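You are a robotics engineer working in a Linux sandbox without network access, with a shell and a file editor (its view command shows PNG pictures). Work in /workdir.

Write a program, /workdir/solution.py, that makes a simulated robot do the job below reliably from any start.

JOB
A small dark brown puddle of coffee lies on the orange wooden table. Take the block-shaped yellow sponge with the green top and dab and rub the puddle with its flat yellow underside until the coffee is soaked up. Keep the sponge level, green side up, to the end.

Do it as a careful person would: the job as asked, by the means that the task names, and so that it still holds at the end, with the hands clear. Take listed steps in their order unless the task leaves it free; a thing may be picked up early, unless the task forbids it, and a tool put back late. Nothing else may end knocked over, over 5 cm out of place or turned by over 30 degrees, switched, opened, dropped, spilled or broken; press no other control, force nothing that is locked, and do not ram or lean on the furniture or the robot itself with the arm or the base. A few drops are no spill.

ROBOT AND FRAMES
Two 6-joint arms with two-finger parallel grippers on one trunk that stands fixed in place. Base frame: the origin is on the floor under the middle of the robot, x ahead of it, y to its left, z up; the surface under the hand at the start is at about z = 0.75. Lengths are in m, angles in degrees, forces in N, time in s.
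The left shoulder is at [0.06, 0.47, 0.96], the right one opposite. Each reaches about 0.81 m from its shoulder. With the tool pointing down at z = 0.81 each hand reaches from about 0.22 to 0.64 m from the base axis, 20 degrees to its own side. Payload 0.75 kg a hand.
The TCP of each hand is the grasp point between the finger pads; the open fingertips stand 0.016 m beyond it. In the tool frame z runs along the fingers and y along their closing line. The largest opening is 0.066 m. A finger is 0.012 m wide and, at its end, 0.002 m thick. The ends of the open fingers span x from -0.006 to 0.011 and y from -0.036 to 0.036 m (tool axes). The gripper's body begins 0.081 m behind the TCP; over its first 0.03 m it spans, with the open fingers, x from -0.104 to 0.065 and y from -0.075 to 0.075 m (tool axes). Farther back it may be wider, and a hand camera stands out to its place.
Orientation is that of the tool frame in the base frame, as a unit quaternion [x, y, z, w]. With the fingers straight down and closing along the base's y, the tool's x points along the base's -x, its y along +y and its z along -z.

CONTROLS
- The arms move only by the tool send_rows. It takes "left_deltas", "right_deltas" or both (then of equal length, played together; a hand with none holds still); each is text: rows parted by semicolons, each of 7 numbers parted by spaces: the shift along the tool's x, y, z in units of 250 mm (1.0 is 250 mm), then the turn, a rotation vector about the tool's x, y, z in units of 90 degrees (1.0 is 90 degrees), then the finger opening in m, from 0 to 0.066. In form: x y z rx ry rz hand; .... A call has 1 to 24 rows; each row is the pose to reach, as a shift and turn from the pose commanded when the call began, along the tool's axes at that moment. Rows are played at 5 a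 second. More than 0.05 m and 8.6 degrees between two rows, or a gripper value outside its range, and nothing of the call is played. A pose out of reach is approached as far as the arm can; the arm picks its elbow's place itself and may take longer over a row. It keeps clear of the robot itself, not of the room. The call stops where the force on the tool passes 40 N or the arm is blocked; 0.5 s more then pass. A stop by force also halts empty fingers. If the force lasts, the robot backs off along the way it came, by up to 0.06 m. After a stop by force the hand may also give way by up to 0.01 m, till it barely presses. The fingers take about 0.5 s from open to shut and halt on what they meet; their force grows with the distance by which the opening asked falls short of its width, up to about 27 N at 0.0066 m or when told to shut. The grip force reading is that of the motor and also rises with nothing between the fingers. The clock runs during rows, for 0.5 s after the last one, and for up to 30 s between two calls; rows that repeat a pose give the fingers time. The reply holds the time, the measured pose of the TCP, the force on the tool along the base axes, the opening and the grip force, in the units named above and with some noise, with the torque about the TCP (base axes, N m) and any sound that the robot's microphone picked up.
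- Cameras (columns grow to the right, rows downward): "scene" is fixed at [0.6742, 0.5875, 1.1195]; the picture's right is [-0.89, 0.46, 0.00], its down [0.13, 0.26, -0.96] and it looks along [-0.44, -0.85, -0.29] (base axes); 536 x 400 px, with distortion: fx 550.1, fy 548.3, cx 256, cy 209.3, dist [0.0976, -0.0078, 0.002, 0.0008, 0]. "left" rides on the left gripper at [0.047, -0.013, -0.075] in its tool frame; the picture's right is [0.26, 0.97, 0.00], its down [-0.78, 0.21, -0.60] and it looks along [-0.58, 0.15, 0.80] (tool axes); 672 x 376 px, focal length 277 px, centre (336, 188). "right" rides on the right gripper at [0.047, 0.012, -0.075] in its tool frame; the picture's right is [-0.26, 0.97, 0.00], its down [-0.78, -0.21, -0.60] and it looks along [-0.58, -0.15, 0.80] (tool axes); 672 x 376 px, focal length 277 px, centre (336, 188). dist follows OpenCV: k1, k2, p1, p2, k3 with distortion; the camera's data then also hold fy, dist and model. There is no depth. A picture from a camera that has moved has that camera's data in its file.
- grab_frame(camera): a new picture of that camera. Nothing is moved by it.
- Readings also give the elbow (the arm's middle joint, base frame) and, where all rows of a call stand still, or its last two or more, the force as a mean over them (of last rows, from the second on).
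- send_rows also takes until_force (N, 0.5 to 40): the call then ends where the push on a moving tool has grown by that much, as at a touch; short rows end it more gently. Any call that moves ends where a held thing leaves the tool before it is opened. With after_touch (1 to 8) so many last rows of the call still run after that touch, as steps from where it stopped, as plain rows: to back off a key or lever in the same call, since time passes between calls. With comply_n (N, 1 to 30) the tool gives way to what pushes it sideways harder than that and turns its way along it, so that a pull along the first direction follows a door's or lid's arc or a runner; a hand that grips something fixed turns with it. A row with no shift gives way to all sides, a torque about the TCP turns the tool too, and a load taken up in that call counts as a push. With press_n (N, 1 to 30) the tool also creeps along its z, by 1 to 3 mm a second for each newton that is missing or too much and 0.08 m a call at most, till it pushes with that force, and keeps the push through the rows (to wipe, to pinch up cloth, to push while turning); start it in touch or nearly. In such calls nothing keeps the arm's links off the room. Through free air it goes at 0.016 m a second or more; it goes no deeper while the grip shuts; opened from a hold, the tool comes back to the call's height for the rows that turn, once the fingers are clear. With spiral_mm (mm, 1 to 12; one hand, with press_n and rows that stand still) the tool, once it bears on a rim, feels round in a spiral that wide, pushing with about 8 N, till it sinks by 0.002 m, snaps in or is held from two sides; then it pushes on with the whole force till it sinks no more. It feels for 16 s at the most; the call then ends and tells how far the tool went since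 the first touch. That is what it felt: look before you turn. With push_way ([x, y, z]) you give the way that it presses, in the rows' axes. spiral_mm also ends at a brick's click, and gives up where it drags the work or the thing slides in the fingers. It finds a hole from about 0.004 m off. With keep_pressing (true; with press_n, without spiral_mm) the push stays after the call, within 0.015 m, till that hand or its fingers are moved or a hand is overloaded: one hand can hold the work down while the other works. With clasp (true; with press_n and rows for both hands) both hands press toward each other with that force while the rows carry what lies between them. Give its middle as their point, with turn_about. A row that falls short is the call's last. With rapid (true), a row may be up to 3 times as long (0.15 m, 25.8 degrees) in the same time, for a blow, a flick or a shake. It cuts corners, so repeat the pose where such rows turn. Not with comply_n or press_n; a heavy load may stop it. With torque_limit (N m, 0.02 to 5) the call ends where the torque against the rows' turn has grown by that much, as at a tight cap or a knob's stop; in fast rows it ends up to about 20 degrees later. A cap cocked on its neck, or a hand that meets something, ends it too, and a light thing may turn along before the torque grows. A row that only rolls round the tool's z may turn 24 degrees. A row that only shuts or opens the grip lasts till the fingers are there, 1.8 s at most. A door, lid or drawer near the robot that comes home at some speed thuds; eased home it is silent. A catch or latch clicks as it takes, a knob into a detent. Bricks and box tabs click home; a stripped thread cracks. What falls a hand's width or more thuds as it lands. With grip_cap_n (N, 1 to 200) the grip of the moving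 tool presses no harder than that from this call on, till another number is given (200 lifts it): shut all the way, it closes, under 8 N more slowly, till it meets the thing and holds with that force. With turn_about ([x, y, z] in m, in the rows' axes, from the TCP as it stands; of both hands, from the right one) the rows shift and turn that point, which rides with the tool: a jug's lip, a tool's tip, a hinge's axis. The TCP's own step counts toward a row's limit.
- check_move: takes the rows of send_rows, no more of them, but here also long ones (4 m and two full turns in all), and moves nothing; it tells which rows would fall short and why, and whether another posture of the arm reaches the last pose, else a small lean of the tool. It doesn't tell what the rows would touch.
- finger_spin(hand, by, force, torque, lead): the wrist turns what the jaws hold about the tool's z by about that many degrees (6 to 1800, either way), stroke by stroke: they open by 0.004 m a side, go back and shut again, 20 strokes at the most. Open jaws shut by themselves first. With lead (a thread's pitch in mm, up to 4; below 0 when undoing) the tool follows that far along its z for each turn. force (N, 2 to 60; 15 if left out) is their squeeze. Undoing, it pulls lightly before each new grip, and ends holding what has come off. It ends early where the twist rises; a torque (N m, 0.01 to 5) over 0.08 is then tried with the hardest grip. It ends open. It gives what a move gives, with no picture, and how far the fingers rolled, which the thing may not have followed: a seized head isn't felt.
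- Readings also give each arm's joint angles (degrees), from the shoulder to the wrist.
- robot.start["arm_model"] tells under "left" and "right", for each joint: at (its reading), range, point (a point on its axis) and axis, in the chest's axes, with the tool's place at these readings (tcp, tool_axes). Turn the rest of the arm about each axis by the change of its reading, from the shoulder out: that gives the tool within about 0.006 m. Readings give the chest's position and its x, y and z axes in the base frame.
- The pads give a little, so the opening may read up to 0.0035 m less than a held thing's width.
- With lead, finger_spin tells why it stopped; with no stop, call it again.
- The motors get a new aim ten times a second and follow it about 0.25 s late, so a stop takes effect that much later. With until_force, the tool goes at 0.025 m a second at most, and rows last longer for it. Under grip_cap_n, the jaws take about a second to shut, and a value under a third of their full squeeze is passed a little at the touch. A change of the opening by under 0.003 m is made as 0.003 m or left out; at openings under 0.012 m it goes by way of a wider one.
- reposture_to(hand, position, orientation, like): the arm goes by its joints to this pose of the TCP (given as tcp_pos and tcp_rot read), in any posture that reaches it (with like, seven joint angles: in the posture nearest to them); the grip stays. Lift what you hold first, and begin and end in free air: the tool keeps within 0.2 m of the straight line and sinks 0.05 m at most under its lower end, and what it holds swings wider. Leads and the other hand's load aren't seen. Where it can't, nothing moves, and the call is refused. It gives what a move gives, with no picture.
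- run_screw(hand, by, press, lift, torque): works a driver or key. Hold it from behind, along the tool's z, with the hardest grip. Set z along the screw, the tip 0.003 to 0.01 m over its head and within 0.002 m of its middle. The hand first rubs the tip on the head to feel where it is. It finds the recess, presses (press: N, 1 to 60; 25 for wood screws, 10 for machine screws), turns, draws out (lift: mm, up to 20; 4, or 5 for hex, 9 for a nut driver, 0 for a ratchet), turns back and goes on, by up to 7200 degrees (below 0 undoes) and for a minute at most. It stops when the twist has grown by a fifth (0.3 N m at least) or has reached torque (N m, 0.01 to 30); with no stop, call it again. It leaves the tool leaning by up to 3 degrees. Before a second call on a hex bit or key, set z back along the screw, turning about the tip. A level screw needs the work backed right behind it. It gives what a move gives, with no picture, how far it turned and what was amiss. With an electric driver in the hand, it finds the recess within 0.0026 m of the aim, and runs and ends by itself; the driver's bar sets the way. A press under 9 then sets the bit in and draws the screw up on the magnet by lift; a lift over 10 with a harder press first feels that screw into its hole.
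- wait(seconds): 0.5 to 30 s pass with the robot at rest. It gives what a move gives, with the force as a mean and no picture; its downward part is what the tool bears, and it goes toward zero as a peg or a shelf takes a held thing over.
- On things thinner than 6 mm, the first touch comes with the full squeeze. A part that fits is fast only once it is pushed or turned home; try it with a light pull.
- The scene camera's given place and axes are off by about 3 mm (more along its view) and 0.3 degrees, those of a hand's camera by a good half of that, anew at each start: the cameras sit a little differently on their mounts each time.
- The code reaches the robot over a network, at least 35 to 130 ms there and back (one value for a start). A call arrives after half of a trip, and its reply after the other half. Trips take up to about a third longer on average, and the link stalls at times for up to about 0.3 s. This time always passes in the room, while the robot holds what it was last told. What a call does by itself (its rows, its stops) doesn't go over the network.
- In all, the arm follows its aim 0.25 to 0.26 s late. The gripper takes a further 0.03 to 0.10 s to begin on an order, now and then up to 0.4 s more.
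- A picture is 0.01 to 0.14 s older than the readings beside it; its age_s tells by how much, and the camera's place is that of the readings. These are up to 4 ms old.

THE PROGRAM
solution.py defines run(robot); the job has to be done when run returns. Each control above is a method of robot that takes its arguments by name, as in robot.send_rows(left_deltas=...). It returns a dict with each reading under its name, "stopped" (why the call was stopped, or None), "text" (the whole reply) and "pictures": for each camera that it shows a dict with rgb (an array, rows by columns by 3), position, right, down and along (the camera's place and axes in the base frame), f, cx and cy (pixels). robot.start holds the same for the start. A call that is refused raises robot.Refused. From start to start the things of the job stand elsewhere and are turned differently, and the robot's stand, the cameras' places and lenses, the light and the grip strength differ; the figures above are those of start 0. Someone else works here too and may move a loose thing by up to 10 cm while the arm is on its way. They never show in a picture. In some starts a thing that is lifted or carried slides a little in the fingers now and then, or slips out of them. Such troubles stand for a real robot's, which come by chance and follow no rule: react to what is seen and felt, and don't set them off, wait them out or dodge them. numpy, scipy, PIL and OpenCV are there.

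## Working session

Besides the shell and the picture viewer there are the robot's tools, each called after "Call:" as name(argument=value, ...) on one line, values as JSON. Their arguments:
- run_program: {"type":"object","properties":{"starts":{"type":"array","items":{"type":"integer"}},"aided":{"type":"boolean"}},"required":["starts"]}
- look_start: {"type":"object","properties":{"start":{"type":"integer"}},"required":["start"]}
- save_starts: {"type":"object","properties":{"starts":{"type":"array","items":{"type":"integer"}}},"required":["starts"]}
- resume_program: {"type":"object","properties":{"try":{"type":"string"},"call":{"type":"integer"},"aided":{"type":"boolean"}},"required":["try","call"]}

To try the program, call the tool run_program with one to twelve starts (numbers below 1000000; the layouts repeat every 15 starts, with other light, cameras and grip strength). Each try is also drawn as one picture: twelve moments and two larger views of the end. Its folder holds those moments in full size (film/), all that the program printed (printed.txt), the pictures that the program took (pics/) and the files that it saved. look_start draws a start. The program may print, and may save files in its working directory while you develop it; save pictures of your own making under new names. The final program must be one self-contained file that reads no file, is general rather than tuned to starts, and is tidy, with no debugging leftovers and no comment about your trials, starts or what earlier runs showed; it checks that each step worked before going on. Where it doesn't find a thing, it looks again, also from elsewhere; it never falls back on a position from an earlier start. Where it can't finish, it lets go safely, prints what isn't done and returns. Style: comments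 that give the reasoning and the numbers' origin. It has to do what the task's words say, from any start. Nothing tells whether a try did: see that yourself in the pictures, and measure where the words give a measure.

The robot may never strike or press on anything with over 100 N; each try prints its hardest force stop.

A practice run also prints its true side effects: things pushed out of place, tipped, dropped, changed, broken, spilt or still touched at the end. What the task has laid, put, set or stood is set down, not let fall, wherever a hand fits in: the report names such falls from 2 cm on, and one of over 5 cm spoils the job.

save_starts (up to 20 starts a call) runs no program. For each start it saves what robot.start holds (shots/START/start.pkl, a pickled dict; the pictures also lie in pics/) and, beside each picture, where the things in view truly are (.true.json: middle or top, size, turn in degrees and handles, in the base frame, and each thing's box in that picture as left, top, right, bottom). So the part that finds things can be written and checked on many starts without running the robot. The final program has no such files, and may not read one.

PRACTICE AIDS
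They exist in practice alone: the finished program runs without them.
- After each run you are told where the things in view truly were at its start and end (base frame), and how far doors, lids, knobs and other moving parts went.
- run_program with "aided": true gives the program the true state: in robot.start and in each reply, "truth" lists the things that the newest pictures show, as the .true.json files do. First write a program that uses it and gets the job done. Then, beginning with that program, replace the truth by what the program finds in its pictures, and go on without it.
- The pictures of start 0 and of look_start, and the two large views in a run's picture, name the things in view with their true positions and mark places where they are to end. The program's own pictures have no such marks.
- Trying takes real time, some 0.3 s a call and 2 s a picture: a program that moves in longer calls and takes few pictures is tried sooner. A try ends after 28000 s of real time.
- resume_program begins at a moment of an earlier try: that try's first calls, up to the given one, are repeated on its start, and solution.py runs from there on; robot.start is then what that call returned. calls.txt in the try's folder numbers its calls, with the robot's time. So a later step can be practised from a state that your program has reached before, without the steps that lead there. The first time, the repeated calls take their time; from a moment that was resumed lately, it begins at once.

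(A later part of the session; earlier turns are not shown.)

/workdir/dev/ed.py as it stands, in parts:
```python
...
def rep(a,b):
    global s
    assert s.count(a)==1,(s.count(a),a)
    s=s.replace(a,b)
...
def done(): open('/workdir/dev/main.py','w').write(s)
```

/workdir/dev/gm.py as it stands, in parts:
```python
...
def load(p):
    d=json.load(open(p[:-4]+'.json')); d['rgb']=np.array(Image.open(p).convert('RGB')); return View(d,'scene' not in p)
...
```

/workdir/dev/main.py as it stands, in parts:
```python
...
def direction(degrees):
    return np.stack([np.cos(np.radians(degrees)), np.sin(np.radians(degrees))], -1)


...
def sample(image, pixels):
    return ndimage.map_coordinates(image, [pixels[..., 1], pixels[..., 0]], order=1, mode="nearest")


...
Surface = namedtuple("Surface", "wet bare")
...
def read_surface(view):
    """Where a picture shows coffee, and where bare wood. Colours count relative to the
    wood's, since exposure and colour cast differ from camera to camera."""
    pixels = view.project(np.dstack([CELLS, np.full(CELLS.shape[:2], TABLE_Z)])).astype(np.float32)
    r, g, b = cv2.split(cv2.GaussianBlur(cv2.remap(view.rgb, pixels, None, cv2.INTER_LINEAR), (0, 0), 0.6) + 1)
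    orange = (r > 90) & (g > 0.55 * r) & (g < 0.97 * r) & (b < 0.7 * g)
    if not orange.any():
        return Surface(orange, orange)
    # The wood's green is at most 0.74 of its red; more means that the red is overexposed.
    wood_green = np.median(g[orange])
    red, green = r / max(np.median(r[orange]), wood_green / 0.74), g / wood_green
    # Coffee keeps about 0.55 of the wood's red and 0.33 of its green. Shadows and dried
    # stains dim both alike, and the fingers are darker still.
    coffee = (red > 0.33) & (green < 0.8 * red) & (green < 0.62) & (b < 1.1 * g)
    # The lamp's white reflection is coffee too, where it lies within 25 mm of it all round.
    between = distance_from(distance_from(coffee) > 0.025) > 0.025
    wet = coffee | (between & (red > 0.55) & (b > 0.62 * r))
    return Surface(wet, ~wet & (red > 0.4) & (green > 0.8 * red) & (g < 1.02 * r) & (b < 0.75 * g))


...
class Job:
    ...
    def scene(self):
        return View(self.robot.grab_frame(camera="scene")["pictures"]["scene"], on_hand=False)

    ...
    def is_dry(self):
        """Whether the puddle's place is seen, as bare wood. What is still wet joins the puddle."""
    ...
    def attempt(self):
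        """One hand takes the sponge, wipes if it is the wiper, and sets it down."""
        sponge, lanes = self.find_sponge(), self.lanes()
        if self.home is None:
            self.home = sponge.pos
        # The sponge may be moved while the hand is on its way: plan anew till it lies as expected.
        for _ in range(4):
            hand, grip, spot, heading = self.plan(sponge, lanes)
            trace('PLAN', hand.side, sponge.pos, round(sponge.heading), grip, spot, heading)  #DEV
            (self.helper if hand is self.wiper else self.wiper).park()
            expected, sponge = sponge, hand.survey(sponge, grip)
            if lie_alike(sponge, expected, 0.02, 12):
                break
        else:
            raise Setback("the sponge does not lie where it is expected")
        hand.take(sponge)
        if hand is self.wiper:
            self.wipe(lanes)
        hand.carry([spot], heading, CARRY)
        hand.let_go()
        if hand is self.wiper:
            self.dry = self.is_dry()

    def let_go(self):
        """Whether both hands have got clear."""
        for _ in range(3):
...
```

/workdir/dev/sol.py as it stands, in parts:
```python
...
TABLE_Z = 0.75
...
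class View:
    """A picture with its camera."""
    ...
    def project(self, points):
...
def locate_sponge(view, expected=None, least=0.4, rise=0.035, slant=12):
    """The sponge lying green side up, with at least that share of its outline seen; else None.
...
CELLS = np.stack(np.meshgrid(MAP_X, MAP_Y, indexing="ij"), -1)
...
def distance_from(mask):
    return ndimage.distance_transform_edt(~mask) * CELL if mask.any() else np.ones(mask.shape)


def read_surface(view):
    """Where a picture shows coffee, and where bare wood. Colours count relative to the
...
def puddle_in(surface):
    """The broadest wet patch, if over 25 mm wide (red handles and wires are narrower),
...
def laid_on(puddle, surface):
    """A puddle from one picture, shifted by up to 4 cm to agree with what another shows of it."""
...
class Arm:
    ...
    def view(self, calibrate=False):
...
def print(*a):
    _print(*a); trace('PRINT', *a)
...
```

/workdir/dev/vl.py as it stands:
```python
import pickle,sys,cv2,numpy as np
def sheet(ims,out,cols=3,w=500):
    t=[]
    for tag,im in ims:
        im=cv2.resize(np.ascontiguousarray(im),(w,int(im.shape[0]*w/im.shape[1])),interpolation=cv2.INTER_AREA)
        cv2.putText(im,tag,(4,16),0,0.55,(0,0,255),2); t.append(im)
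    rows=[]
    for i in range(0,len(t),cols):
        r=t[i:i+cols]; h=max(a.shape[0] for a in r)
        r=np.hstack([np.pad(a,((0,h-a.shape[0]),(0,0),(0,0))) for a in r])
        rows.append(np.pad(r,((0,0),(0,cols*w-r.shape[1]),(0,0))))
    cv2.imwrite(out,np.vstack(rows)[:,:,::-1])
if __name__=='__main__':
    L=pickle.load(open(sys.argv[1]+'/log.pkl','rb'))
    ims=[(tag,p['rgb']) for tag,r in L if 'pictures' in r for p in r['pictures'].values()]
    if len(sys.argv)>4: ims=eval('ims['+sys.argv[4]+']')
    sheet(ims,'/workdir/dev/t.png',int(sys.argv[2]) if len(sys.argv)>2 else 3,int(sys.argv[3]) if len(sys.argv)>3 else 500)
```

View /workdir/runs/029_start301276/film.png

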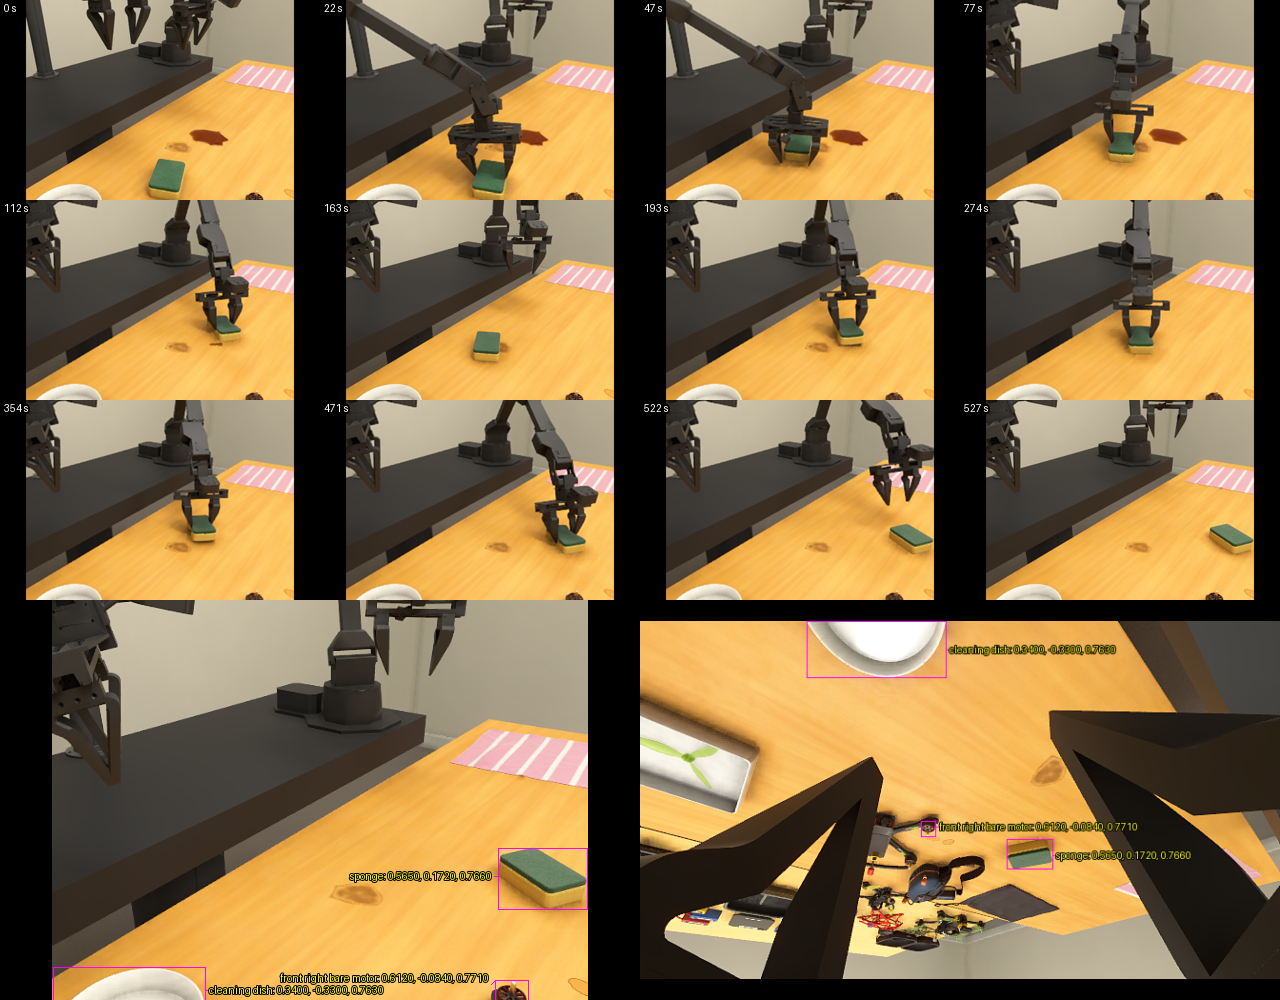

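```bash
cd /workdir/runs/029_start301276; ls pics | grep scene.png | tr '\n' ' '; echo; cut -c1-110 calls.txt | sed -n 140,160p; cat ../../dev/chk.py
```

```text
000_scene.png 004_scene.png 009_scene.png 011_scene.png 052_scene.png 150_scene.png 152_scene.png 263_scene.png 265_scene.png 385_scene.png 387_scene.png 
140 174.3 s send_rows
141 175.8 s send_rows
142 175.9 s grab_frame
143 178.4 s send_rows
144 181.0 s send_rows
145 183.2 s send_rows
146 183.2 s grab_frame
147 184.6 s send_rows
148 185.8 s send_rows
149 185.8 s grab_frame
150 187.7 s send_rows
151 187.8 s grab_frame
152 189.8 s send_rows
153 189.9 s grab_frame
154 192.1 s send_rows
155 192.1 s grab_frame
156 193.3 s send_rows
157 193.4 s grab_frame
158 194.6 s send_rows
159 196.0 s send_rows
160 197.0 s send_rows
"""Before/after pictures of the puddle's place, top-down, with the contrast raised."""
import sys,glob,json,sol
from sol import *
from vl import sheet
from PIL import Image
def pic(f):
    d=json.load(open(f[:-4]+'.json')); d['rgb']=np.array(Image.open(f).convert('RGB')); return View(d,'scene' not in f)
def top(v,c,half=0.11,res=0.001):
    a=np.arange(half,-half,-res); G=np.stack(np.meshgrid(c[0]+a,c[1]+a,indexing='ij'),-1)
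    px=v.project(np.dstack([G,np.full(G.shape[:2],0.75)])).astype(np.float32)
    return cv2.remap(v.rgb,px,None,cv2.INTER_LINEAR)
ims=[]
for run in sys.argv[1:]:
    fs=sorted(glob.glob(run+'/pics/*.png'))
    fs=[f for f in fs if not f.split('/')[-1].startswith('000')]
    # inspections: a hand picture directly followed by a scene picture, with the camera 0.2-0.3 m up and near the puddle
    pairs=[(a,b) for a,b in zip(fs,fs[1:]) if 'left' in a and 'scene' in b and int(b.split('/')[-1][:3])==int(a.split('/')[-1][:3])+1]
    v0=pic(pairs[0][0]); p=puddle_in(read_surface(v0)); c=CELLS[p].mean(0)
    name=run.rstrip('/').split('start')[-1]
    ims.append((name,top(v0,c).astype(np.uint8)))
    for f in pairs[-1]:
        im=cv2.GaussianBlur(top(pic(f),c),(0,0),1.0); m=np.median(im[im[...,0]>60],0) if (im[...,0]>60).any() else 0
        if 'left' in f: ims.append(('',im.astype(np.uint8)))
        ims.append(('',np.clip(128+(im-m)*4,0,255).astype(np.uint8)))
sheet(ims,'/workdir/dev/t.png',8 if len(sys.argv)>3 else 4,220 if len(sys.argv)>3 else 400)
```

```bash
cd /workdir/dev; cat sol.py | head -20; cat > dry1.py <<'E'
import sys,glob,json,sol
from sol import *
from vl import sheet
from PIL import Image
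def pic(f):
    d=json.load(open(f[:-4]+'.json')); d['rgb']=np.array(Image.open(f).convert('RGB')); return View(d,'scene' not in f)
run=sys.argv[1]
fs=sorted(glob.glob(run+'/pics/*.png'))
fs=[f for f in fs if not f.split('/')[-1].startswith('000')]
pairs=[(a,b) for a,b in zip(fs,fs[1:]) if 'left' in a and 'scene' in b and int(b.split('/')[-1][:3])==int(a.split('/')[-1][:3])+1]
c0,s0=[read_surface(pic(f)) for f in pairs[0]]
p=puddle_in(c0); p=p|laid_on(p,s0); p|=s0.wet&(distance_from(p)<0.015)
ims=[]
for a,b in pairs[1:]:
    va,vb=pic(a),pic(b); c,s=read_surface(va),read_surface(vb)
    near=distance_from(p)<0.04
    print(a[-12:],'wet mm2 close',(c.wet&near).sum()*4,'scene',(s.wet&near).sum()*4,'seen',(c.bare|s.bare)[p].mean())
    for n,v,su in (('close',va,c),('scene',vb,s)):
        im=v.rgb.astype(np.uint8).copy(); ims.append((n,im.copy()))
        for m,col in ((near&~ndimage.binary_erosion(near),(0,0,255)),(p&~ndimage.binary_erosion(p),(255,255,255)),(su.wet&near,(255,0,255))):
            px=v.project(np.c_[CELLS[m],np.full(m.sum(),.75)])
            for u in np.rint(px).astype(int):
                if 0<=u[0]<im.shape[1] and 0<=u[1]<im.shape[0]: im[u[1],u[0]]=col
        ims.append(('',im))
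        w=su.wet&near
        if w.any(): print('  ',n,CELLS[w].min(0),CELLS[w].max(0))
    p|=(c.wet|s.wet)&near
sheet(ims,'/workdir/dev/t.png',4,480)
E
python dry1.py ../runs/029_start301276
```

```text
"""Soak up a puddle of coffee with a sponge, keeping the sponge level.

1. Find the puddle. The arm with the nearer shoulder will wipe.
2. Find the sponge. If the wiping arm can't reach it with ease, the other arm
   first sets it on a clear spot between the two.
3. Take the sponge by its long sides, dab and rub, and set it down on a dry spot.
4. Look at the place. If coffee is left, or any step went amiss, let go, look
   afresh and go on from 2.

Lengths are in m, angles in degrees. The hands truly lie some degrees off their
readings, but this changes little over short moves. So close work goes by the
sponge's pose as that hand's own camera sees it, in which the error cancels.
"""
from collections import namedtuple

import cv2
import numpy as np
from scipy import ndimage
from scipy.optimize import least_squares
from scipy.spatial.transform import Rotation
149_left.png wet mm2 close 0 scene 160 seen 1.0
   scene [0.38  0.018] [0.402 0.026]
262_left.png wet mm2 close 0 scene 60 seen 1.0
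   scene [ 0.36  -0.006] [0.372 0.016]
384_left.png wet mm2 close 0 scene 0 seen 1.0
```

View /workdir/dev/t.png

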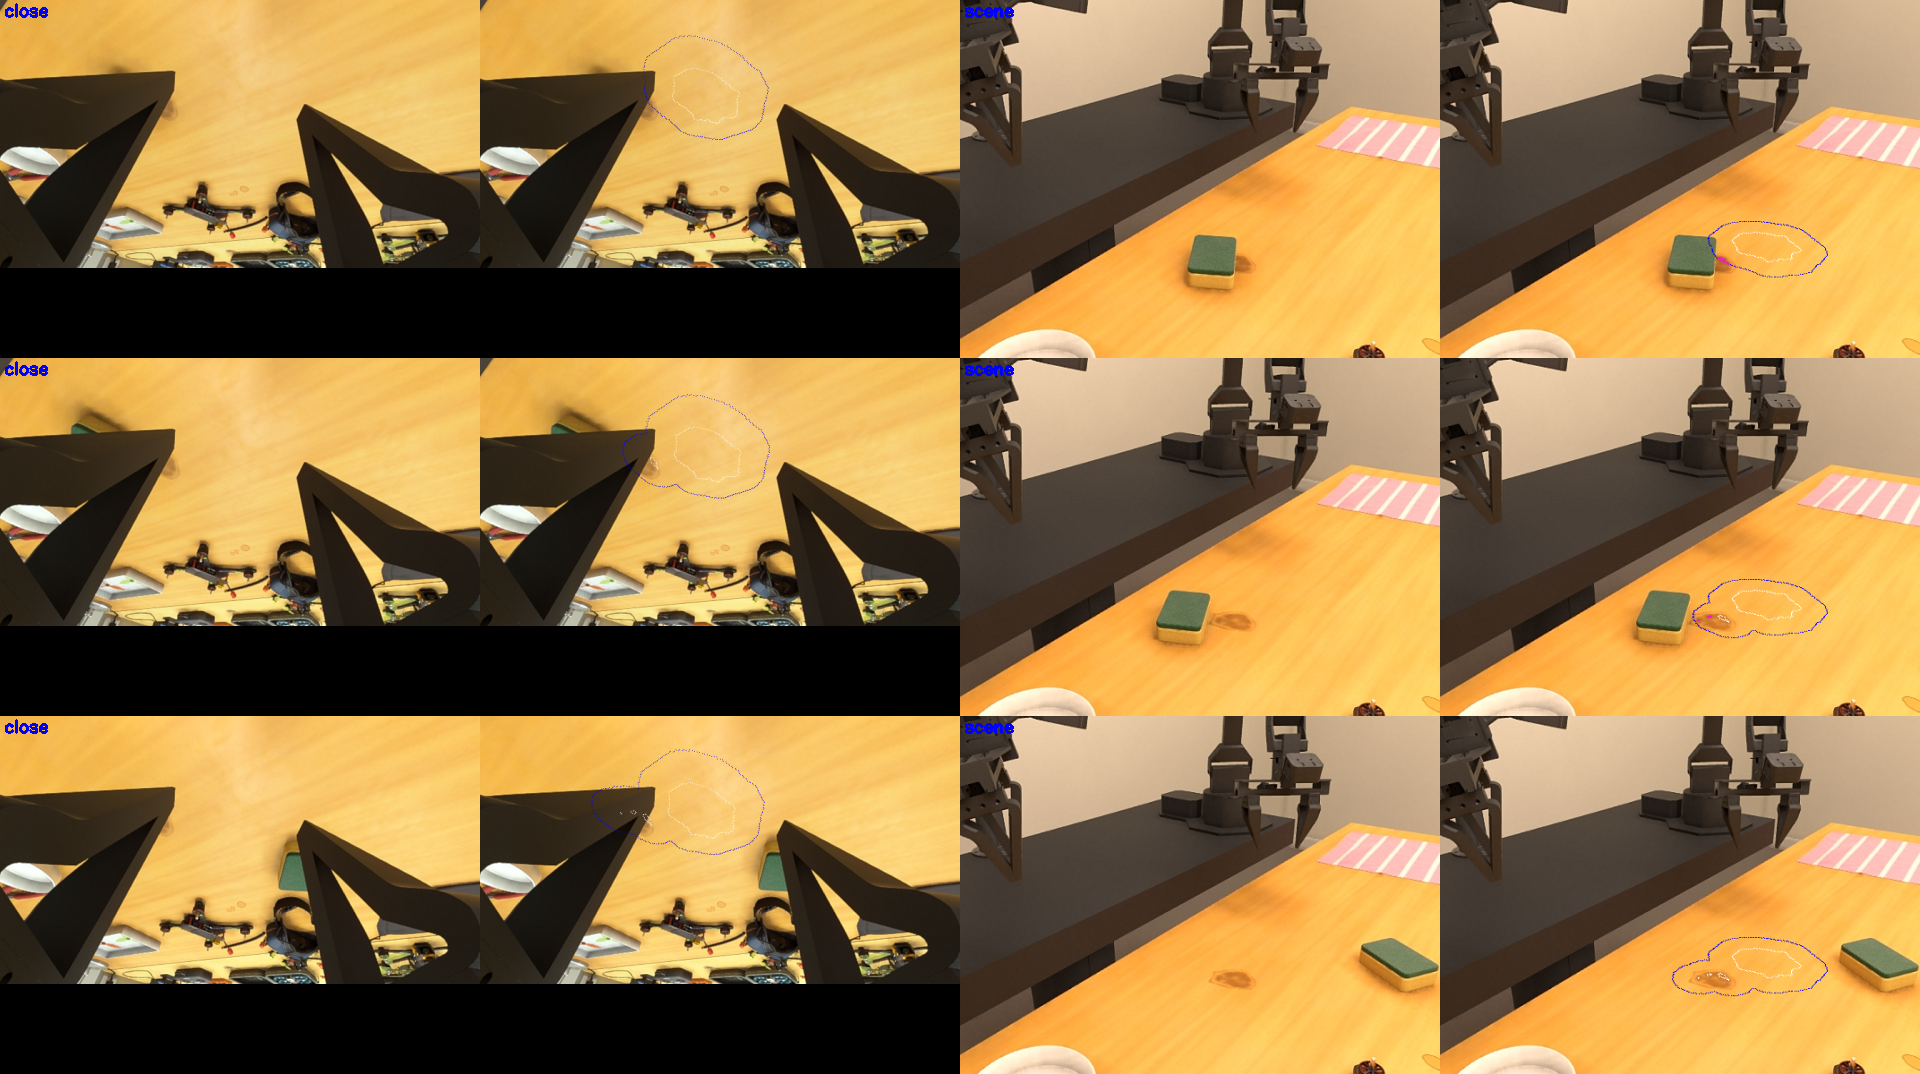

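```bash
cd /workdir/runs/029_start112; cat printed.txt; ls pics | grep png | tr '\n' ' '; echo; cd ../../dev; cat vl.py | head -40; ls
```

```text
Looking again: the sponge is not squarely between the fingers
The coffee is soaked up; the sponge lies level and the hands are clear.
000_left.png 000_right.png 000_scene.png 004_scene.png 005_left.png 006_right.png 008_left.png 009_scene.png 011_left.png 012_scene.png 014_scene.png 015_left.png 016_right.png 018_right.png 023_right.png 027_right.png 032_right.png 036_right.png 039_right.png 042_right.png 044_right.png 050_right.png 055_right.png 059_scene.png 060_left.png 061_right.png 063_left.png 068_left.png 073_left.png 075_left.png 080_left.png 081_left.png 084_left.png 086_left.png 090_scene.png 091_left.png 092_right.png 094_left.png 099_left.png 104_left.png 106_left.png 108_left.png 113_left.png 117_left.png 121_left.png 124_left.png 126_left.png 128_left.png 134_left.png 136_left.png 142_left.png 144_left.png 150_left.png 152_left.png 161_left.png 163_left.png 172_left.png 174_left.png 177_left.png 182_left.png 187_left.png 190_left.png 191_scene.png 193_scene.png 194_left.png 195_right.png 
import pickle,sys,cv2,numpy as np
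def sheet(ims,out,cols=3,w=500):
    t=[]
    for tag,im in ims:
        im=cv2.resize(np.ascontiguousarray(im),(w,int(im.shape[0]*w/im.shape[1])),interpolation=cv2.INTER_AREA)
        cv2.putText(im,tag,(4,16),0,0.55,(0,0,255),2); t.append(im)
    rows=[]
    for i in range(0,len(t),cols):
        r=t[i:i+cols]; h=max(a.shape[0] for a in r)
        r=np.hstack([np.pad(a,((0,h-a.shape[0]),(0,0),(0,0))) for a in r])
        rows.append(np.pad(r,((0,0),(0,cols*w-r.shape[1]),(0,0))))
    cv2.imwrite(out,np.vstack(rows)[:,:,::-1])
if __name__=='__main__':
    L=pickle.load(open(sys.argv[1]+'/log.pkl','rb'))
    ims=[(tag,p['rgb']) for tag,r in L if 'pictures' in r for p in r['pictures'].values()]
    if len(sys.argv)>4: ims=eval('ims['+sys.argv[4]+']')
    sheet(ims,'/workdir/dev/t.png',int(sys.argv[2]) if len(sys.argv)>2 else 3,int(sys.argv[3]) if len(sys.argv)>3 else 500)
a1.py
a2.py
a3.py
a4.py
a5.py
a6.py
build.sh
chk.py
devtools.py
dry1.py
e1.py
e10.py
e11.py
e12.py
e13.py
e14.py
e15.py
e16.py
e2.py
e3.py
e4.py
e5.py
e6.py
e7.py
e8.py
e9.py
ed.py
f_left.png
f_right.png
fing.pkl
flag.py
gm.pkl
gm.py
lib.py
lst.py
m_a.png
m_b.png
m_c.png
m_d.png
main.py
main_012.py
main_020.py
main_023.py
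main_025.py
main_027.py
main_028.py
mont.py
p1.py
p2.py
rect.py
sh1.pkl
sh1.py
sh2.py
show.sh
sol.py
st.py
st2.py
st3.py
sum.sh
t.png
t1.py
t2.py
t3.py
t4.py
vis.py
vl.py
```

View /workdir/runs/029_start112/film.png

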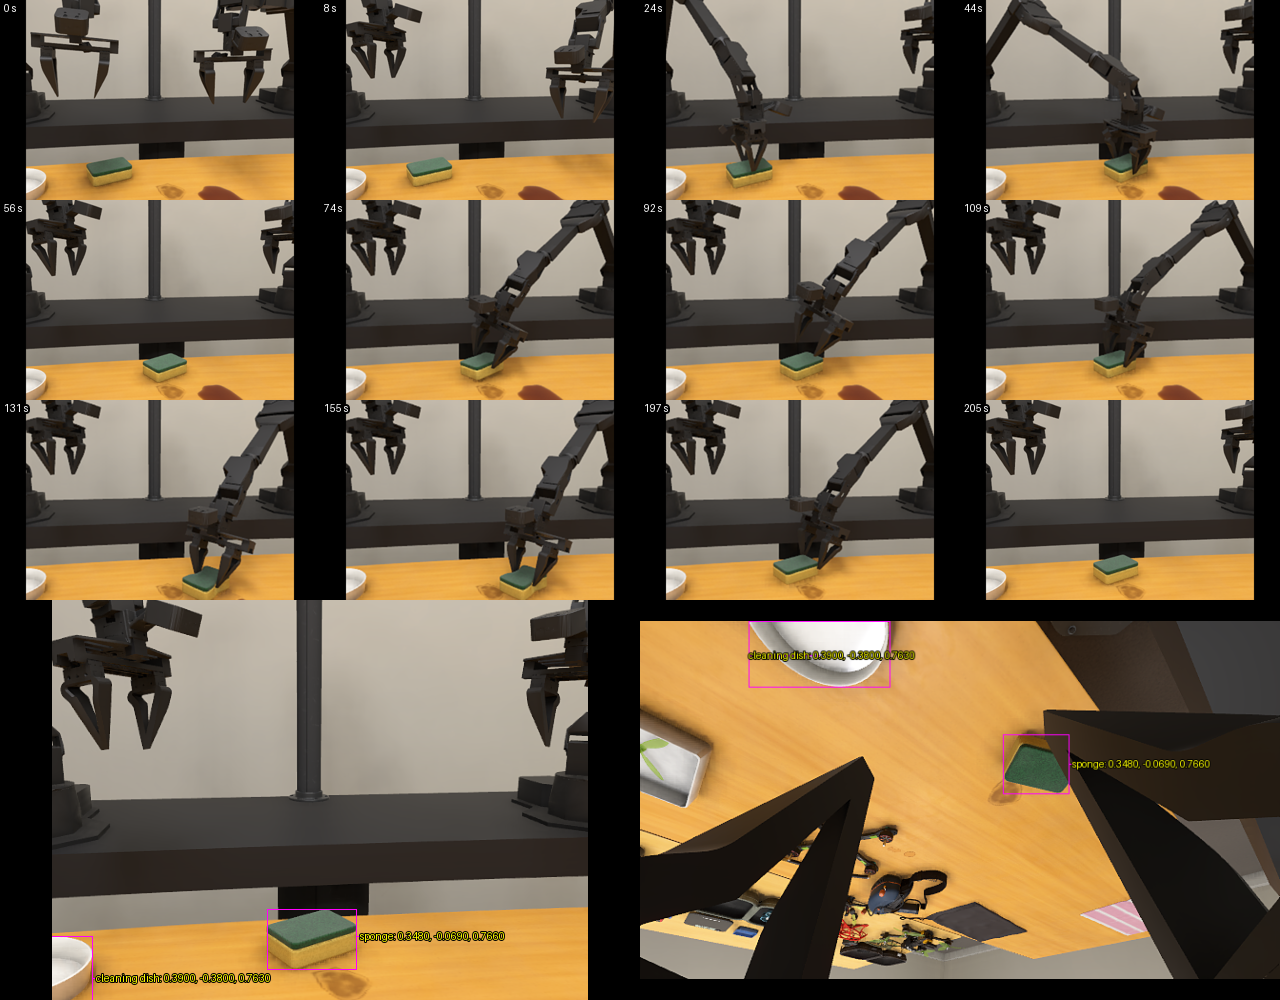

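```bash
cd /workdir/dev; cat > q1.py <<'E'
import sys,glob,json,sol
from sol import *
from vl import sheet
from PIL import Image
run='../runs/029_start112/pics/'
ims=[]
for n in ('063_left','068_left','073_left','075_left','080_left','081_left','084_left','086_left','108_left','113_left','117_left','121_left'):
    f=run+n+'.png'; d=json.load(open(f[:-4]+'.json')); d['rgb']=np.array(Image.open(f).convert('RGB')); v=View(d,True)
    s=locate_sponge(v,None,0.2,rise=0.08,slant=40)
    print(n, None if s is None else (s.pos.round(4), s.rot[:,2].round(3), round(s.heading,1)))
    ims.append((n,d['rgb'][:, 100:600]))
sheet(ims,'t.png',4,440)
E
python q1.py
```

```text
063_left (array([ 0.341, -0.043,  0.782]), array([0.04 , 0.005, 0.999]), np.float64(123.2))
068_left (array([ 0.34 , -0.046,  0.784]), array([0.05 , 0.002, 0.999]), np.float64(122.6))
073_left (array([ 0.338, -0.048,  0.785]), array([ 0.019, -0.016,  1.   ]), np.float64(120.5))
075_left (array([ 0.334, -0.049,  0.784]), array([0.047, 0.004, 0.999]), np.float64(124.8))
080_left (array([ 0.332, -0.055,  0.785]), array([-0.074, -0.08 ,  0.994]), np.float64(127.3))
081_left (array([ 0.332, -0.055,  0.785]), array([-0.074, -0.08 ,  0.994]), np.float64(127.3))
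084_left (array([ 0.331, -0.055,  0.786]), array([-0.096, -0.115,  0.989]), np.float64(127.9))
086_left (array([ 0.329, -0.05 ,  0.782]), array([0.038, 0.005, 0.999]), np.float64(126.0))
108_left (array([ 0.321, -0.061,  0.785]), array([-0.008, -0.033,  0.999]), np.float64(122.7))
113_left (array([ 0.316, -0.065,  0.782]), array([0.04 , 0.008, 0.999]), np.float64(124.1))
117_left (array([ 0.315, -0.068,  0.782]), array([0.04 , 0.009, 0.999]), np.float64(121.4))
121_left None
```

View /workdir/dev/t.png

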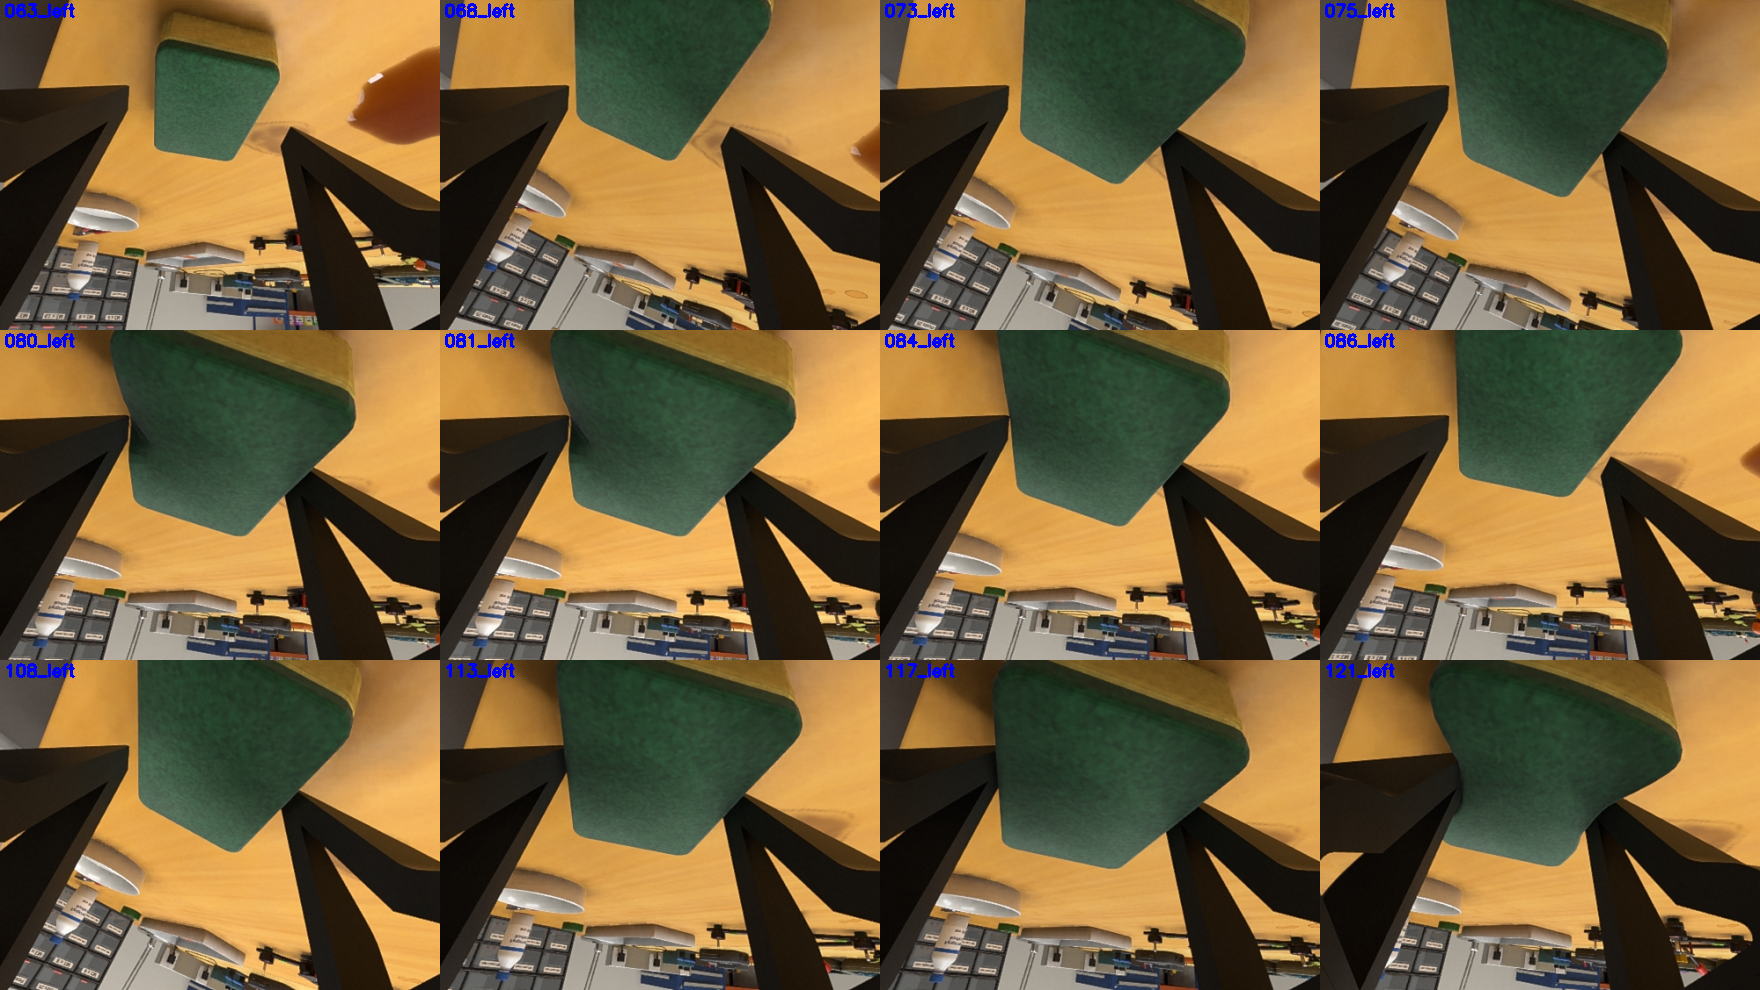

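```bash
cd /workdir/dev; cat > dry2.py <<'E'
import sys,glob,json,sol
from sol import *
from PIL import Image
def pic(f):
    d=json.load(open(f[:-4]+'.json')); d['rgb']=np.array(Image.open(f).convert('RGB')); return View(d,'scene' not in f)
def rel(view):
    pixels = view.project(np.dstack([CELLS, np.full(CELLS.shape[:2], TABLE_Z)])).astype(np.float32)
    r, g, b = cv2.split(cv2.GaussianBlur(cv2.remap(view.rgb, pixels, None, cv2.INTER_LINEAR), (0, 0), 0.6) + 1)
    orange = (r > 90) & (g > 0.55 * r) & (g < 0.97 * r) & (b < 0.7 * g)
    wg = np.median(g[orange])
    return r / max(np.median(r[orange]), wg / 0.74), g / wg, b/g
for run in sys.argv[1:]:
    fs=sorted(glob.glob(run+'/pics/*.png'))
    fs=[f for f in fs if not f.split('/')[-1].startswith('000')]
    pairs=[(a,b) for a,b in zip(fs,fs[1:]) if 'left' in a and 'scene' in b and int(b.split('/')[-1][:3])==int(a.split('/')[-1][:3])+1]
    if len(pairs)<2: continue
    first=[q for q in pairs if int(q[0].split('/')[-1][:3])<20]
    if not first: continue
    v0=[pic(f) for f in first[-1]]
    c0,s0=[read_surface(v) for v in v0]
    p=puddle_in(c0)
    if p is None: continue
    p=p|laid_on(p,s0); p|=s0.wet&(distance_from(p)<0.015)
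    dp=distance_from(p)
    dim=[su.bare&(rel(v)[1]<0.8) for su,v in zip((c0,s0),v0)]
    st=(distance_from(dim[0]|dim[1])<0.01)&(dp>0.01)
    for a,b in pairs[len(first):]:
        out=[]
        for f in (a,b):
            red,green,bg=rel(pic(f))
            # how far inside the coffee class a cell is (positive: counts as coffee)
            m=np.minimum.reduce([red-0.33,0.8-green/red,0.62-green,1.1-bg])
            for z in (dp<0.015,dp<0.04,(dp<0.04)&~st):
                out.append(np.sort(m[z])[-3])
        print(run.split('/')[-1].ljust(16),a[-12:-9],' close 15/40/40-st %5.2f %5.2f %5.2f | scene %5.2f %5.2f %5.2f'%tuple(out),' excl %.2f'%(st[(dp<0.04)&(dp>0.01)].mean()))
E
python dry2.py ../runs/028_* ../runs/029_* ../runs/025_* ../runs/024_* ../runs/023_*
```

```text
028_start100     165  close 15/40/40-st -0.28 -0.13 -0.19 | scene -0.20 -0.08 -0.20  excl 0.23
028_start101     173  close 15/40/40-st -0.17 -0.11 -0.19 | scene -0.21 -0.11 -0.21  excl 0.32
028_start102     155  close 15/40/40-st -0.30 -0.11 -0.19 | scene -0.18 -0.08 -0.17  excl 0.22
028_start103     123  close 15/40/40-st -0.22 -0.04 -0.08 | scene -0.24 -0.10 -0.11  excl 0.23
028_start104     160  close 15/40/40-st -0.32 -0.13 -0.16 | scene -0.28 -0.28 -0.28  excl 0.20
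028_start105     168  close 15/40/40-st -0.31 -0.13 -0.13 | scene -0.22 -0.09 -0.22  excl 0.30
028_start106     150  close 15/40/40-st -0.32 -0.12 -0.12 | scene -0.18 -0.07 -0.18  excl 0.24
028_start107     168  close 15/40/40-st -0.32 -0.13 -0.16 | scene -0.35 -0.08 -0.32  excl 0.18
028_start108     169  close 15/40/40-st -0.33 -0.06 -0.08 | scene -0.19 -0.06 -0.19  excl 0.25
028_start109     150  close 15/40/40-st -0.31 -0.09 -0.09 | scene -0.31 -0.09 -0.31  excl 0.20
028_start110     155  close 15/40/40-st -0.31 -0.10 -0.16 | scene -0.33 -0.14 -0.32  excl 0.25
028_start111     147  close 15/40/40-st -0.14 -0.13 -0.16 | scene -0.32 -0.10 -0.29  excl 0.19
029_start112     190  close 15/40/40-st -0.32 -0.12 -0.20 | scene -0.20 -0.13 -0.20  excl 0.28
029_start113     148  close 15/40/40-st -0.32 -0.11 -0.12 | scene -0.23 -0.07 -0.23  excl 0.26
029_start114     156  close 15/40/40-st -0.31 -0.11 -0.18 | scene -0.30 -0.22 -0.29  excl 0.23
029_start123455  157  close 15/40/40-st -0.09 -0.03 -0.09 | scene -0.20 -0.09 -0.20  excl 0.24
029_start17342   151  close 15/40/40-st -0.32 -0.12 -0.15 | scene -0.20 -0.08 -0.20  excl 0.24
029_start301276  149  close 15/40/40-st -0.32 -0.16 -0.21 | scene -0.31  0.01 -0.29  excl 0.19
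029_start301276  262  close 15/40/40-st -0.32 -0.16 -0.19 | scene -0.32 -0.02 -0.32  excl 0.19
029_start301276  384  close 15/40/40-st -0.31 -0.17 -0.18 | scene -0.32 -0.02 -0.32  excl 0.19
029_start40213   122  close 15/40/40-st -0.29 -0.11 -0.18 | scene -0.32 -0.14 -0.23  excl 0.16
029_start456787  164  close 15/40/40-st -0.31 -0.14 -0.19 | scene -0.21 -0.08 -0.21  excl 0.28
029_start5021    173  close 15/40/40-st -0.25 -0.12 -0.22 | scene -0.30 -0.19 -0.30  excl 0.27
029_start700018  115  close 15/40/40-st -0.31 -0.07 -0.13 | scene -0.24 -0.04 -0.23  excl 0.25
029_start88804   155  close 15/40/40-st -0.32 -0.14 -0.18 | scene -0.23 -0.10 -0.23  excl 0.25
029_start912349  154  close 15/40/40-st -0.32 -0.16 -0.19 | scene -0.20 -0.08 -0.20  excl 0.25
025_start28      134  close 15/40/40-st -0.11 -0.10 -0.14 | scene -0.22 -0.10 -0.22  excl 0.27
025_start30      164  close 15/40/40-st -0.30 -0.11 -0.21 | scene -0.17 -0.08 -0.17  excl 0.23
025_start35      150  close 15/40/40-st -0.11 -0.10 -0.10 | scene -0.22 -0.09 -0.22  excl 0.25
024_start27      148  close 15/40/40-st -0.32 -0.12 -0.31 | scene -0.17 -0.09 -0.17  excl 0.26
024_start28      137  close 15/40/40-st -0.12 -0.10 -0.11 | scene -0.21 -0.10 -0.21  excl 0.27
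024_start30      164  close 15/40/40-st -0.29 -0.11 -0.19 | scene -0.18 -0.08 -0.18  excl 0.23
024_start35      149  close 15/40/40-st -0.10 -0.09 -0.10 | scene -0.22 -0.08 -0.22  excl 0.25
023_start27      153  close 15/40/40-st -0.32 -0.12 -0.31 | scene -0.17 -0.10 -0.17  excl 0.26
023_start28      134  close 15/40/40-st -0.11 -0.10 -0.15 | scene -0.22 -0.10 -0.22  excl 0.27
023_start30      163  close 15/40/40-st -0.31 -0.10 -0.19 | scene -0.17 -0.07 -0.17  excl 0.23
023_start35      159  close 15/40/40-st -0.10 -0.10 -0.10 | scene -0.22 -0.08 -0.22  excl 0.24
```

```bash
cd /workdir/dev; cat ed.py; cat build.sh; grep -n "Surface\|self.around\|def is_dry" main.py; sed -n '/def is_dry/,/def attempt/p' main.py; sed -n '/    def do(self)/,$p' main.py
```

```text
s=open('/workdir/dev/main.py').read()
def rep(a,b):
    global s
    assert s.count(a)==1,(s.count(a),a)
    s=s.replace(a,b)
def cut(a,b,new):
    global s
    assert s.count(a)==1,(s.count(a),a)
    i=s.index(a); j=s.index(b,i)
    s=s[:i]+new+s[j:]
def done(): open('/workdir/dev/main.py','w').write(s)
cd /workdir/dev
if [ "$1" = final ]; then grep -v '#DEV' main.py > ../solution.py; else cat main.py devtools.py > ../solution.py; fi
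cat main.py devtools.py > sol.py
python -c "import ast;ast.parse(open('../solution.py').read())"
329:Surface = namedtuple("Surface", "wet bare")
348:        return Surface(orange, orange)
358:    return Surface(wet, ~wet & (red > 0.4) & (green > 0.8 * red) & (g < 1.02 * r) & (b < 0.75 * g))
795:        self.around = None    # bare wood round them
839:                self.around = close.bare
846:        self.free = self.around | self.puddle
938:    def is_dry(self):
    def is_dry(self):
        """Whether the puddle's place is seen, as bare wood. What is still wet joins the puddle."""
        close, scene = self.inspect()
        wet = (close.wet | scene.wet) & (distance_from(self.puddle) < 0.04)
        seen = (close.bare | scene.bare)[self.puddle].mean()
        self.puddle |= wet
        trace('DRY? wet cells', wet.sum(), 'seen', seen)  #DEV
        return wet.sum() * CELL ** 2 < 10e-6 and seen > 0.95  # 10 square mm: less than a drop

    def attempt(self):
    def do(self):
        for _ in range(ATTEMPTS):
            try:
                if self.puddle is None:
                    self.find_puddle()
                if not self.dry and self.rounds < ROUNDS:
                    self.attempt()
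                if self.dry:
                    self.find_sponge()  # parks the hands, and sees that it lies level
                    return
                if self.rounds == ROUNDS:
                    raise Impasse("some coffee is still on the table")
            except (Setback, self.robot.Refused) as why:
                print(f"Looking again: {why}")
                if not self.let_go():
                    raise Impasse("a hand is not clear of the sponge") from why
        raise Impasse("too many steps went amiss")


def run(robot):
    job = Job(robot)
    try:
        job.do()
        print("The coffee is soaked up; the sponge lies level and the hands are clear.")
    except Impasse as why:
        job.let_go()
        print(f"Not done: {why}. The coffee is {'' if job.dry else 'not '}soaked up.")
    finally:  #DEV
        trace_save()  #DEV
```

```bash
cd /workdir/dev; cat > e17.py <<'E'
from ed import *
import ed
rep('Surface = namedtuple("Surface", "wet bare")','Surface = namedtuple("Surface", "wet bare stained")')
rep('''    """Where a picture shows coffee, and where bare wood. Colours count relative to the
    wood's, since exposure and colour cast differ from camera to camera."""''',
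'''    """Where a picture shows coffee, where bare wood, and where that wood is stained. Colours count
    relative to the wood's, since exposure and colour cast differ from camera to camera."""''')
rep('return Surface(orange, orange)','return Surface(orange, orange, orange)')
rep('''    return Surface(wet, ~wet & (red > 0.4) & (green > 0.8 * red) & (g < 1.02 * r) & (b < 0.75 * g))
''','''    bare = ~wet & (red > 0.4) & (green > 0.8 * red) & (g < 1.02 * r) & (b < 0.75 * g)
    return Surface(wet, bare, bare & (green < 0.8))  # the grain alone dims it by about a tenth
''')
rep('''        self.around = None    # bare wood round them
''','''        self.around = None    # bare wood round them
        self.stains = None    # old, dry marks beside them
''')
rep('''                self.around = close.bare
''','''                self.around = close.bare
                # In the sponge's shadow a dry stain can pass for coffee, so note those that are there
                # already. 1 cm allows for the readings, and keeps the puddle's blurred rim out of them.
                self.stains = ((distance_from(close.stained | scene.stained) < 0.01)
                               & (distance_from(self.puddle) > 0.01))
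''')
rep('''        wet = (close.wet | scene.wet) & (distance_from(self.puddle) < 0.04)
''','''        wet = (close.wet | scene.wet) & (distance_from(self.puddle) < 0.04) & ~self.stains
''')
rep('''            self.dry = self.is_dry()
''','''            self.dry = self.is_dry()
            if not self.dry:
                print(f"The place does not look dry after round {self.rounds}.")
''')
ed.done()
E
python e17.py && sh build.sh final && cp main.py main_030.py
cat > dry3.py <<'E'
"""Replays find_puddle's bookkeeping and is_dry on saved pictures, also with a drop painted in."""
import sys,glob,json,sol
from sol import *
from PIL import Image
sol.trace=lambda *a:None
def pic(f):
    d=json.load(open(f[:-4]+'.json')); d['rgb']=np.array(Image.open(f).convert('RGB')); return View(d,'scene' not in f)
rng=np.random.default_rng(0)
grain=[]
for run in sys.argv[1:]:
    fs=sorted(glob.glob(run+'/pics/*.png'))
    fs=[f for f in fs if not f.split('/')[-1].startswith('000')]
    pairs=[(a,b) for a,b in zip(fs,fs[1:]) if 'left' in a and 'scene' in b and int(b.split('/')[-1][:3])==int(a.split('/')[-1][:3])+1]
    first=[q for q in pairs if int(q[0].split('/')[-1][:3])<20]
    v0=[pic(f) for f in first[-1]]; c0,s0=[read_surface(v) for v in v0]
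    own=puddle_in(c0); p=own|laid_on(own,s0); p|=s0.wet&(distance_from(p)<0.015)
    st=(distance_from(c0.stained|s0.stained)<0.01)&(distance_from(p)>0.01)
    def dry(views):
        j=Job.__new__(Job); j.puddle=p.copy(); j.stains=st; j.inspect=lambda:[read_surface(v) for v in views]
        return bool(j.is_dry())
    after=[pic(f) for f in pairs[len(first)]]
    # a drop of 6 mm across, in the puddle's own colour, at places on its rim
    rim=CELLS[own&~ndimage.binary_erosion(own,iterations=2)]
    u=np.rint(v0[0].project(np.r_[CELLS[own].mean(0),.75])).astype(int); col=v0[0].rgb[u[1],u[0]]
    found=0
    for xy in rim[rng.choice(len(rim),8)]:
        v=pic(pairs[len(first)][0])
        poly=v.project(np.c_[xy+0.003*direction(np.arange(0,360,20)),np.full(18,.75)])
        cv2.fillPoly(v.rgb,[np.rint(poly*16).astype(np.int32)],col.tolist(),shift=4)
        found+=not dry([v,after[1]])
    px=v0[0].project(np.c_[CELLS[p],np.full(p.sum(),.75)])
    g=sample(after[0].rgb[...,1],after[0].project(np.c_[CELLS[own],np.full(own.sum(),.75)]))
    print(run.split('/')[-1].ljust(16),'before dry:',dry(v0),' after round 1 dry:',dry(after),' drops found %d/8'%found,' grain p2/median %.2f'%(np.percentile(g,2)/np.median(g)))
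E
python dry3.py ../runs/028_* ../runs/029_*; cd ..; diff <(grep -v '#DEV' dev/main_028.py) solution.py; awk 'length>120' solution.py
```

```text
028_start100     before dry: False  after round 1 dry: True  drops found 8/8  grain p2/median 0.94
028_start101     before dry: False  after round 1 dry: True  drops found 8/8  grain p2/median 0.95
028_start102     before dry: False  after round 1 dry: True  drops found 8/8  grain p2/median 0.94
028_start103     before dry: False  after round 1 dry: True  drops found 8/8  grain p2/median 0.94
028_start104     before dry: False  after round 1 dry: True  drops found 8/8  grain p2/median 0.95
028_start105     before dry: False  after round 1 dry: True  drops found 8/8  grain p2/median 0.94
028_start106     before dry: False  after round 1 dry: True  drops found 8/8  grain p2/median 0.94
028_start107     before dry: False  after round 1 dry: True  drops found 8/8  grain p2/median 0.93
028_start108     before dry: False  after round 1 dry: True  drops found 8/8  grain p2/median 0.94
028_start109     before dry: False  after round 1 dry: True  drops found 8/8  grain p2/median 0.94
028_start110     before dry: False  after round 1 dry: True  drops found 8/8  grain p2/median 0.95
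028_start111     before dry: False  after round 1 dry: True  drops found 8/8  grain p2/median 0.95
029_start112     before dry: False  after round 1 dry: True  drops found 8/8  grain p2/median 0.95
029_start113     before dry: False  after round 1 dry: True  drops found 8/8  grain p2/median 0.95
029_start114     before dry: False  after round 1 dry: True  drops found 8/8  grain p2/median 0.95
029_start123455  before dry: False  after round 1 dry: True  drops found 8/8  grain p2/median 0.95
029_start17342   before dry: False  after round 1 dry: True  drops found 8/8  grain p2/median 0.93
029_start301276  before dry: False  after round 1 dry: True  drops found 8/8  grain p2/median 0.95
029_start40213   before dry: False  after round 1 dry: True  drops found 8/8  grain p2/median 0.94
029_start456787  before dry: False  after round 1 dry: True  drops found 8/8  grain p2/median 0.95
029_start5021    before dry: False  after round 1 dry: True  drops found 8/8  grain p2/median 0.95
029_start700018  before dry: False  after round 1 dry: True  drops found 8/8  grain p2/median 0.94
029_start88804   before dry: False  after round 1 dry: True  drops found 8/8  grain p2/median 0.93
029_start912349  before dry: False  after round 1 dry: True  drops found 8/8  grain p2/median 0.94
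326c326
< Surface = namedtuple("Surface", "wet bare")
---
> Surface = namedtuple("Surface", "wet bare stained")
339,340c339,340
<     """Where a picture shows coffee, and where bare wood. Colours count relative to the
<     wood's, since exposure and colour cast differ from camera to camera."""
---
>     """Where a picture shows coffee, where bare wood, and where that wood is stained. Colours count
>     relative to the wood's, since exposure and colour cast differ from camera to camera."""
345c345
<         return Surface(orange, orange)
---
>         return Surface(orange, orange, orange)
355c355,356
<     return Surface(wet, ~wet & (red > 0.4) & (green > 0.8 * red) & (g < 1.02 * r) & (b < 0.75 * g))
---
>     bare = ~wet & (red > 0.4) & (green > 0.8 * red) & (g < 1.02 * r) & (b < 0.75 * g)
>     return Surface(wet, bare, bare & (green < 0.8))  # the grain alone dims it by about a tenth
781a783
>         self.stains = None    # old, dry marks beside them
825a828,831
>                 # In the sponge's shadow a dry stain can pass for coffee, so note those that are there
>                 # already. 1 cm allows for the readings, and keeps the puddle's blurred rim out of them.
>                 self.stains = ((distance_from(close.stained | scene.stained) < 0.01)
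>                                & (distance_from(self.puddle) > 0.01))
923c929
<         wet = (close.wet | scene.wet) & (distance_from(self.puddle) < 0.04)
---
>         wet = (close.wet | scene.wet) & (distance_from(self.puddle) < 0.04) & ~self.stains
948a955,956
>             if not self.dry:
>                 print(f"The place does not look dry after round {self.rounds}.")
```

```bash
cd /workdir/dev; sed -i 's/the grain alone dims it by about a tenth/the grain alone dims it by under a tenth/' main.py; sh build.sh final; cp main.py main_030.py; grep -c DEV ../solution.py
```

```text
0
```

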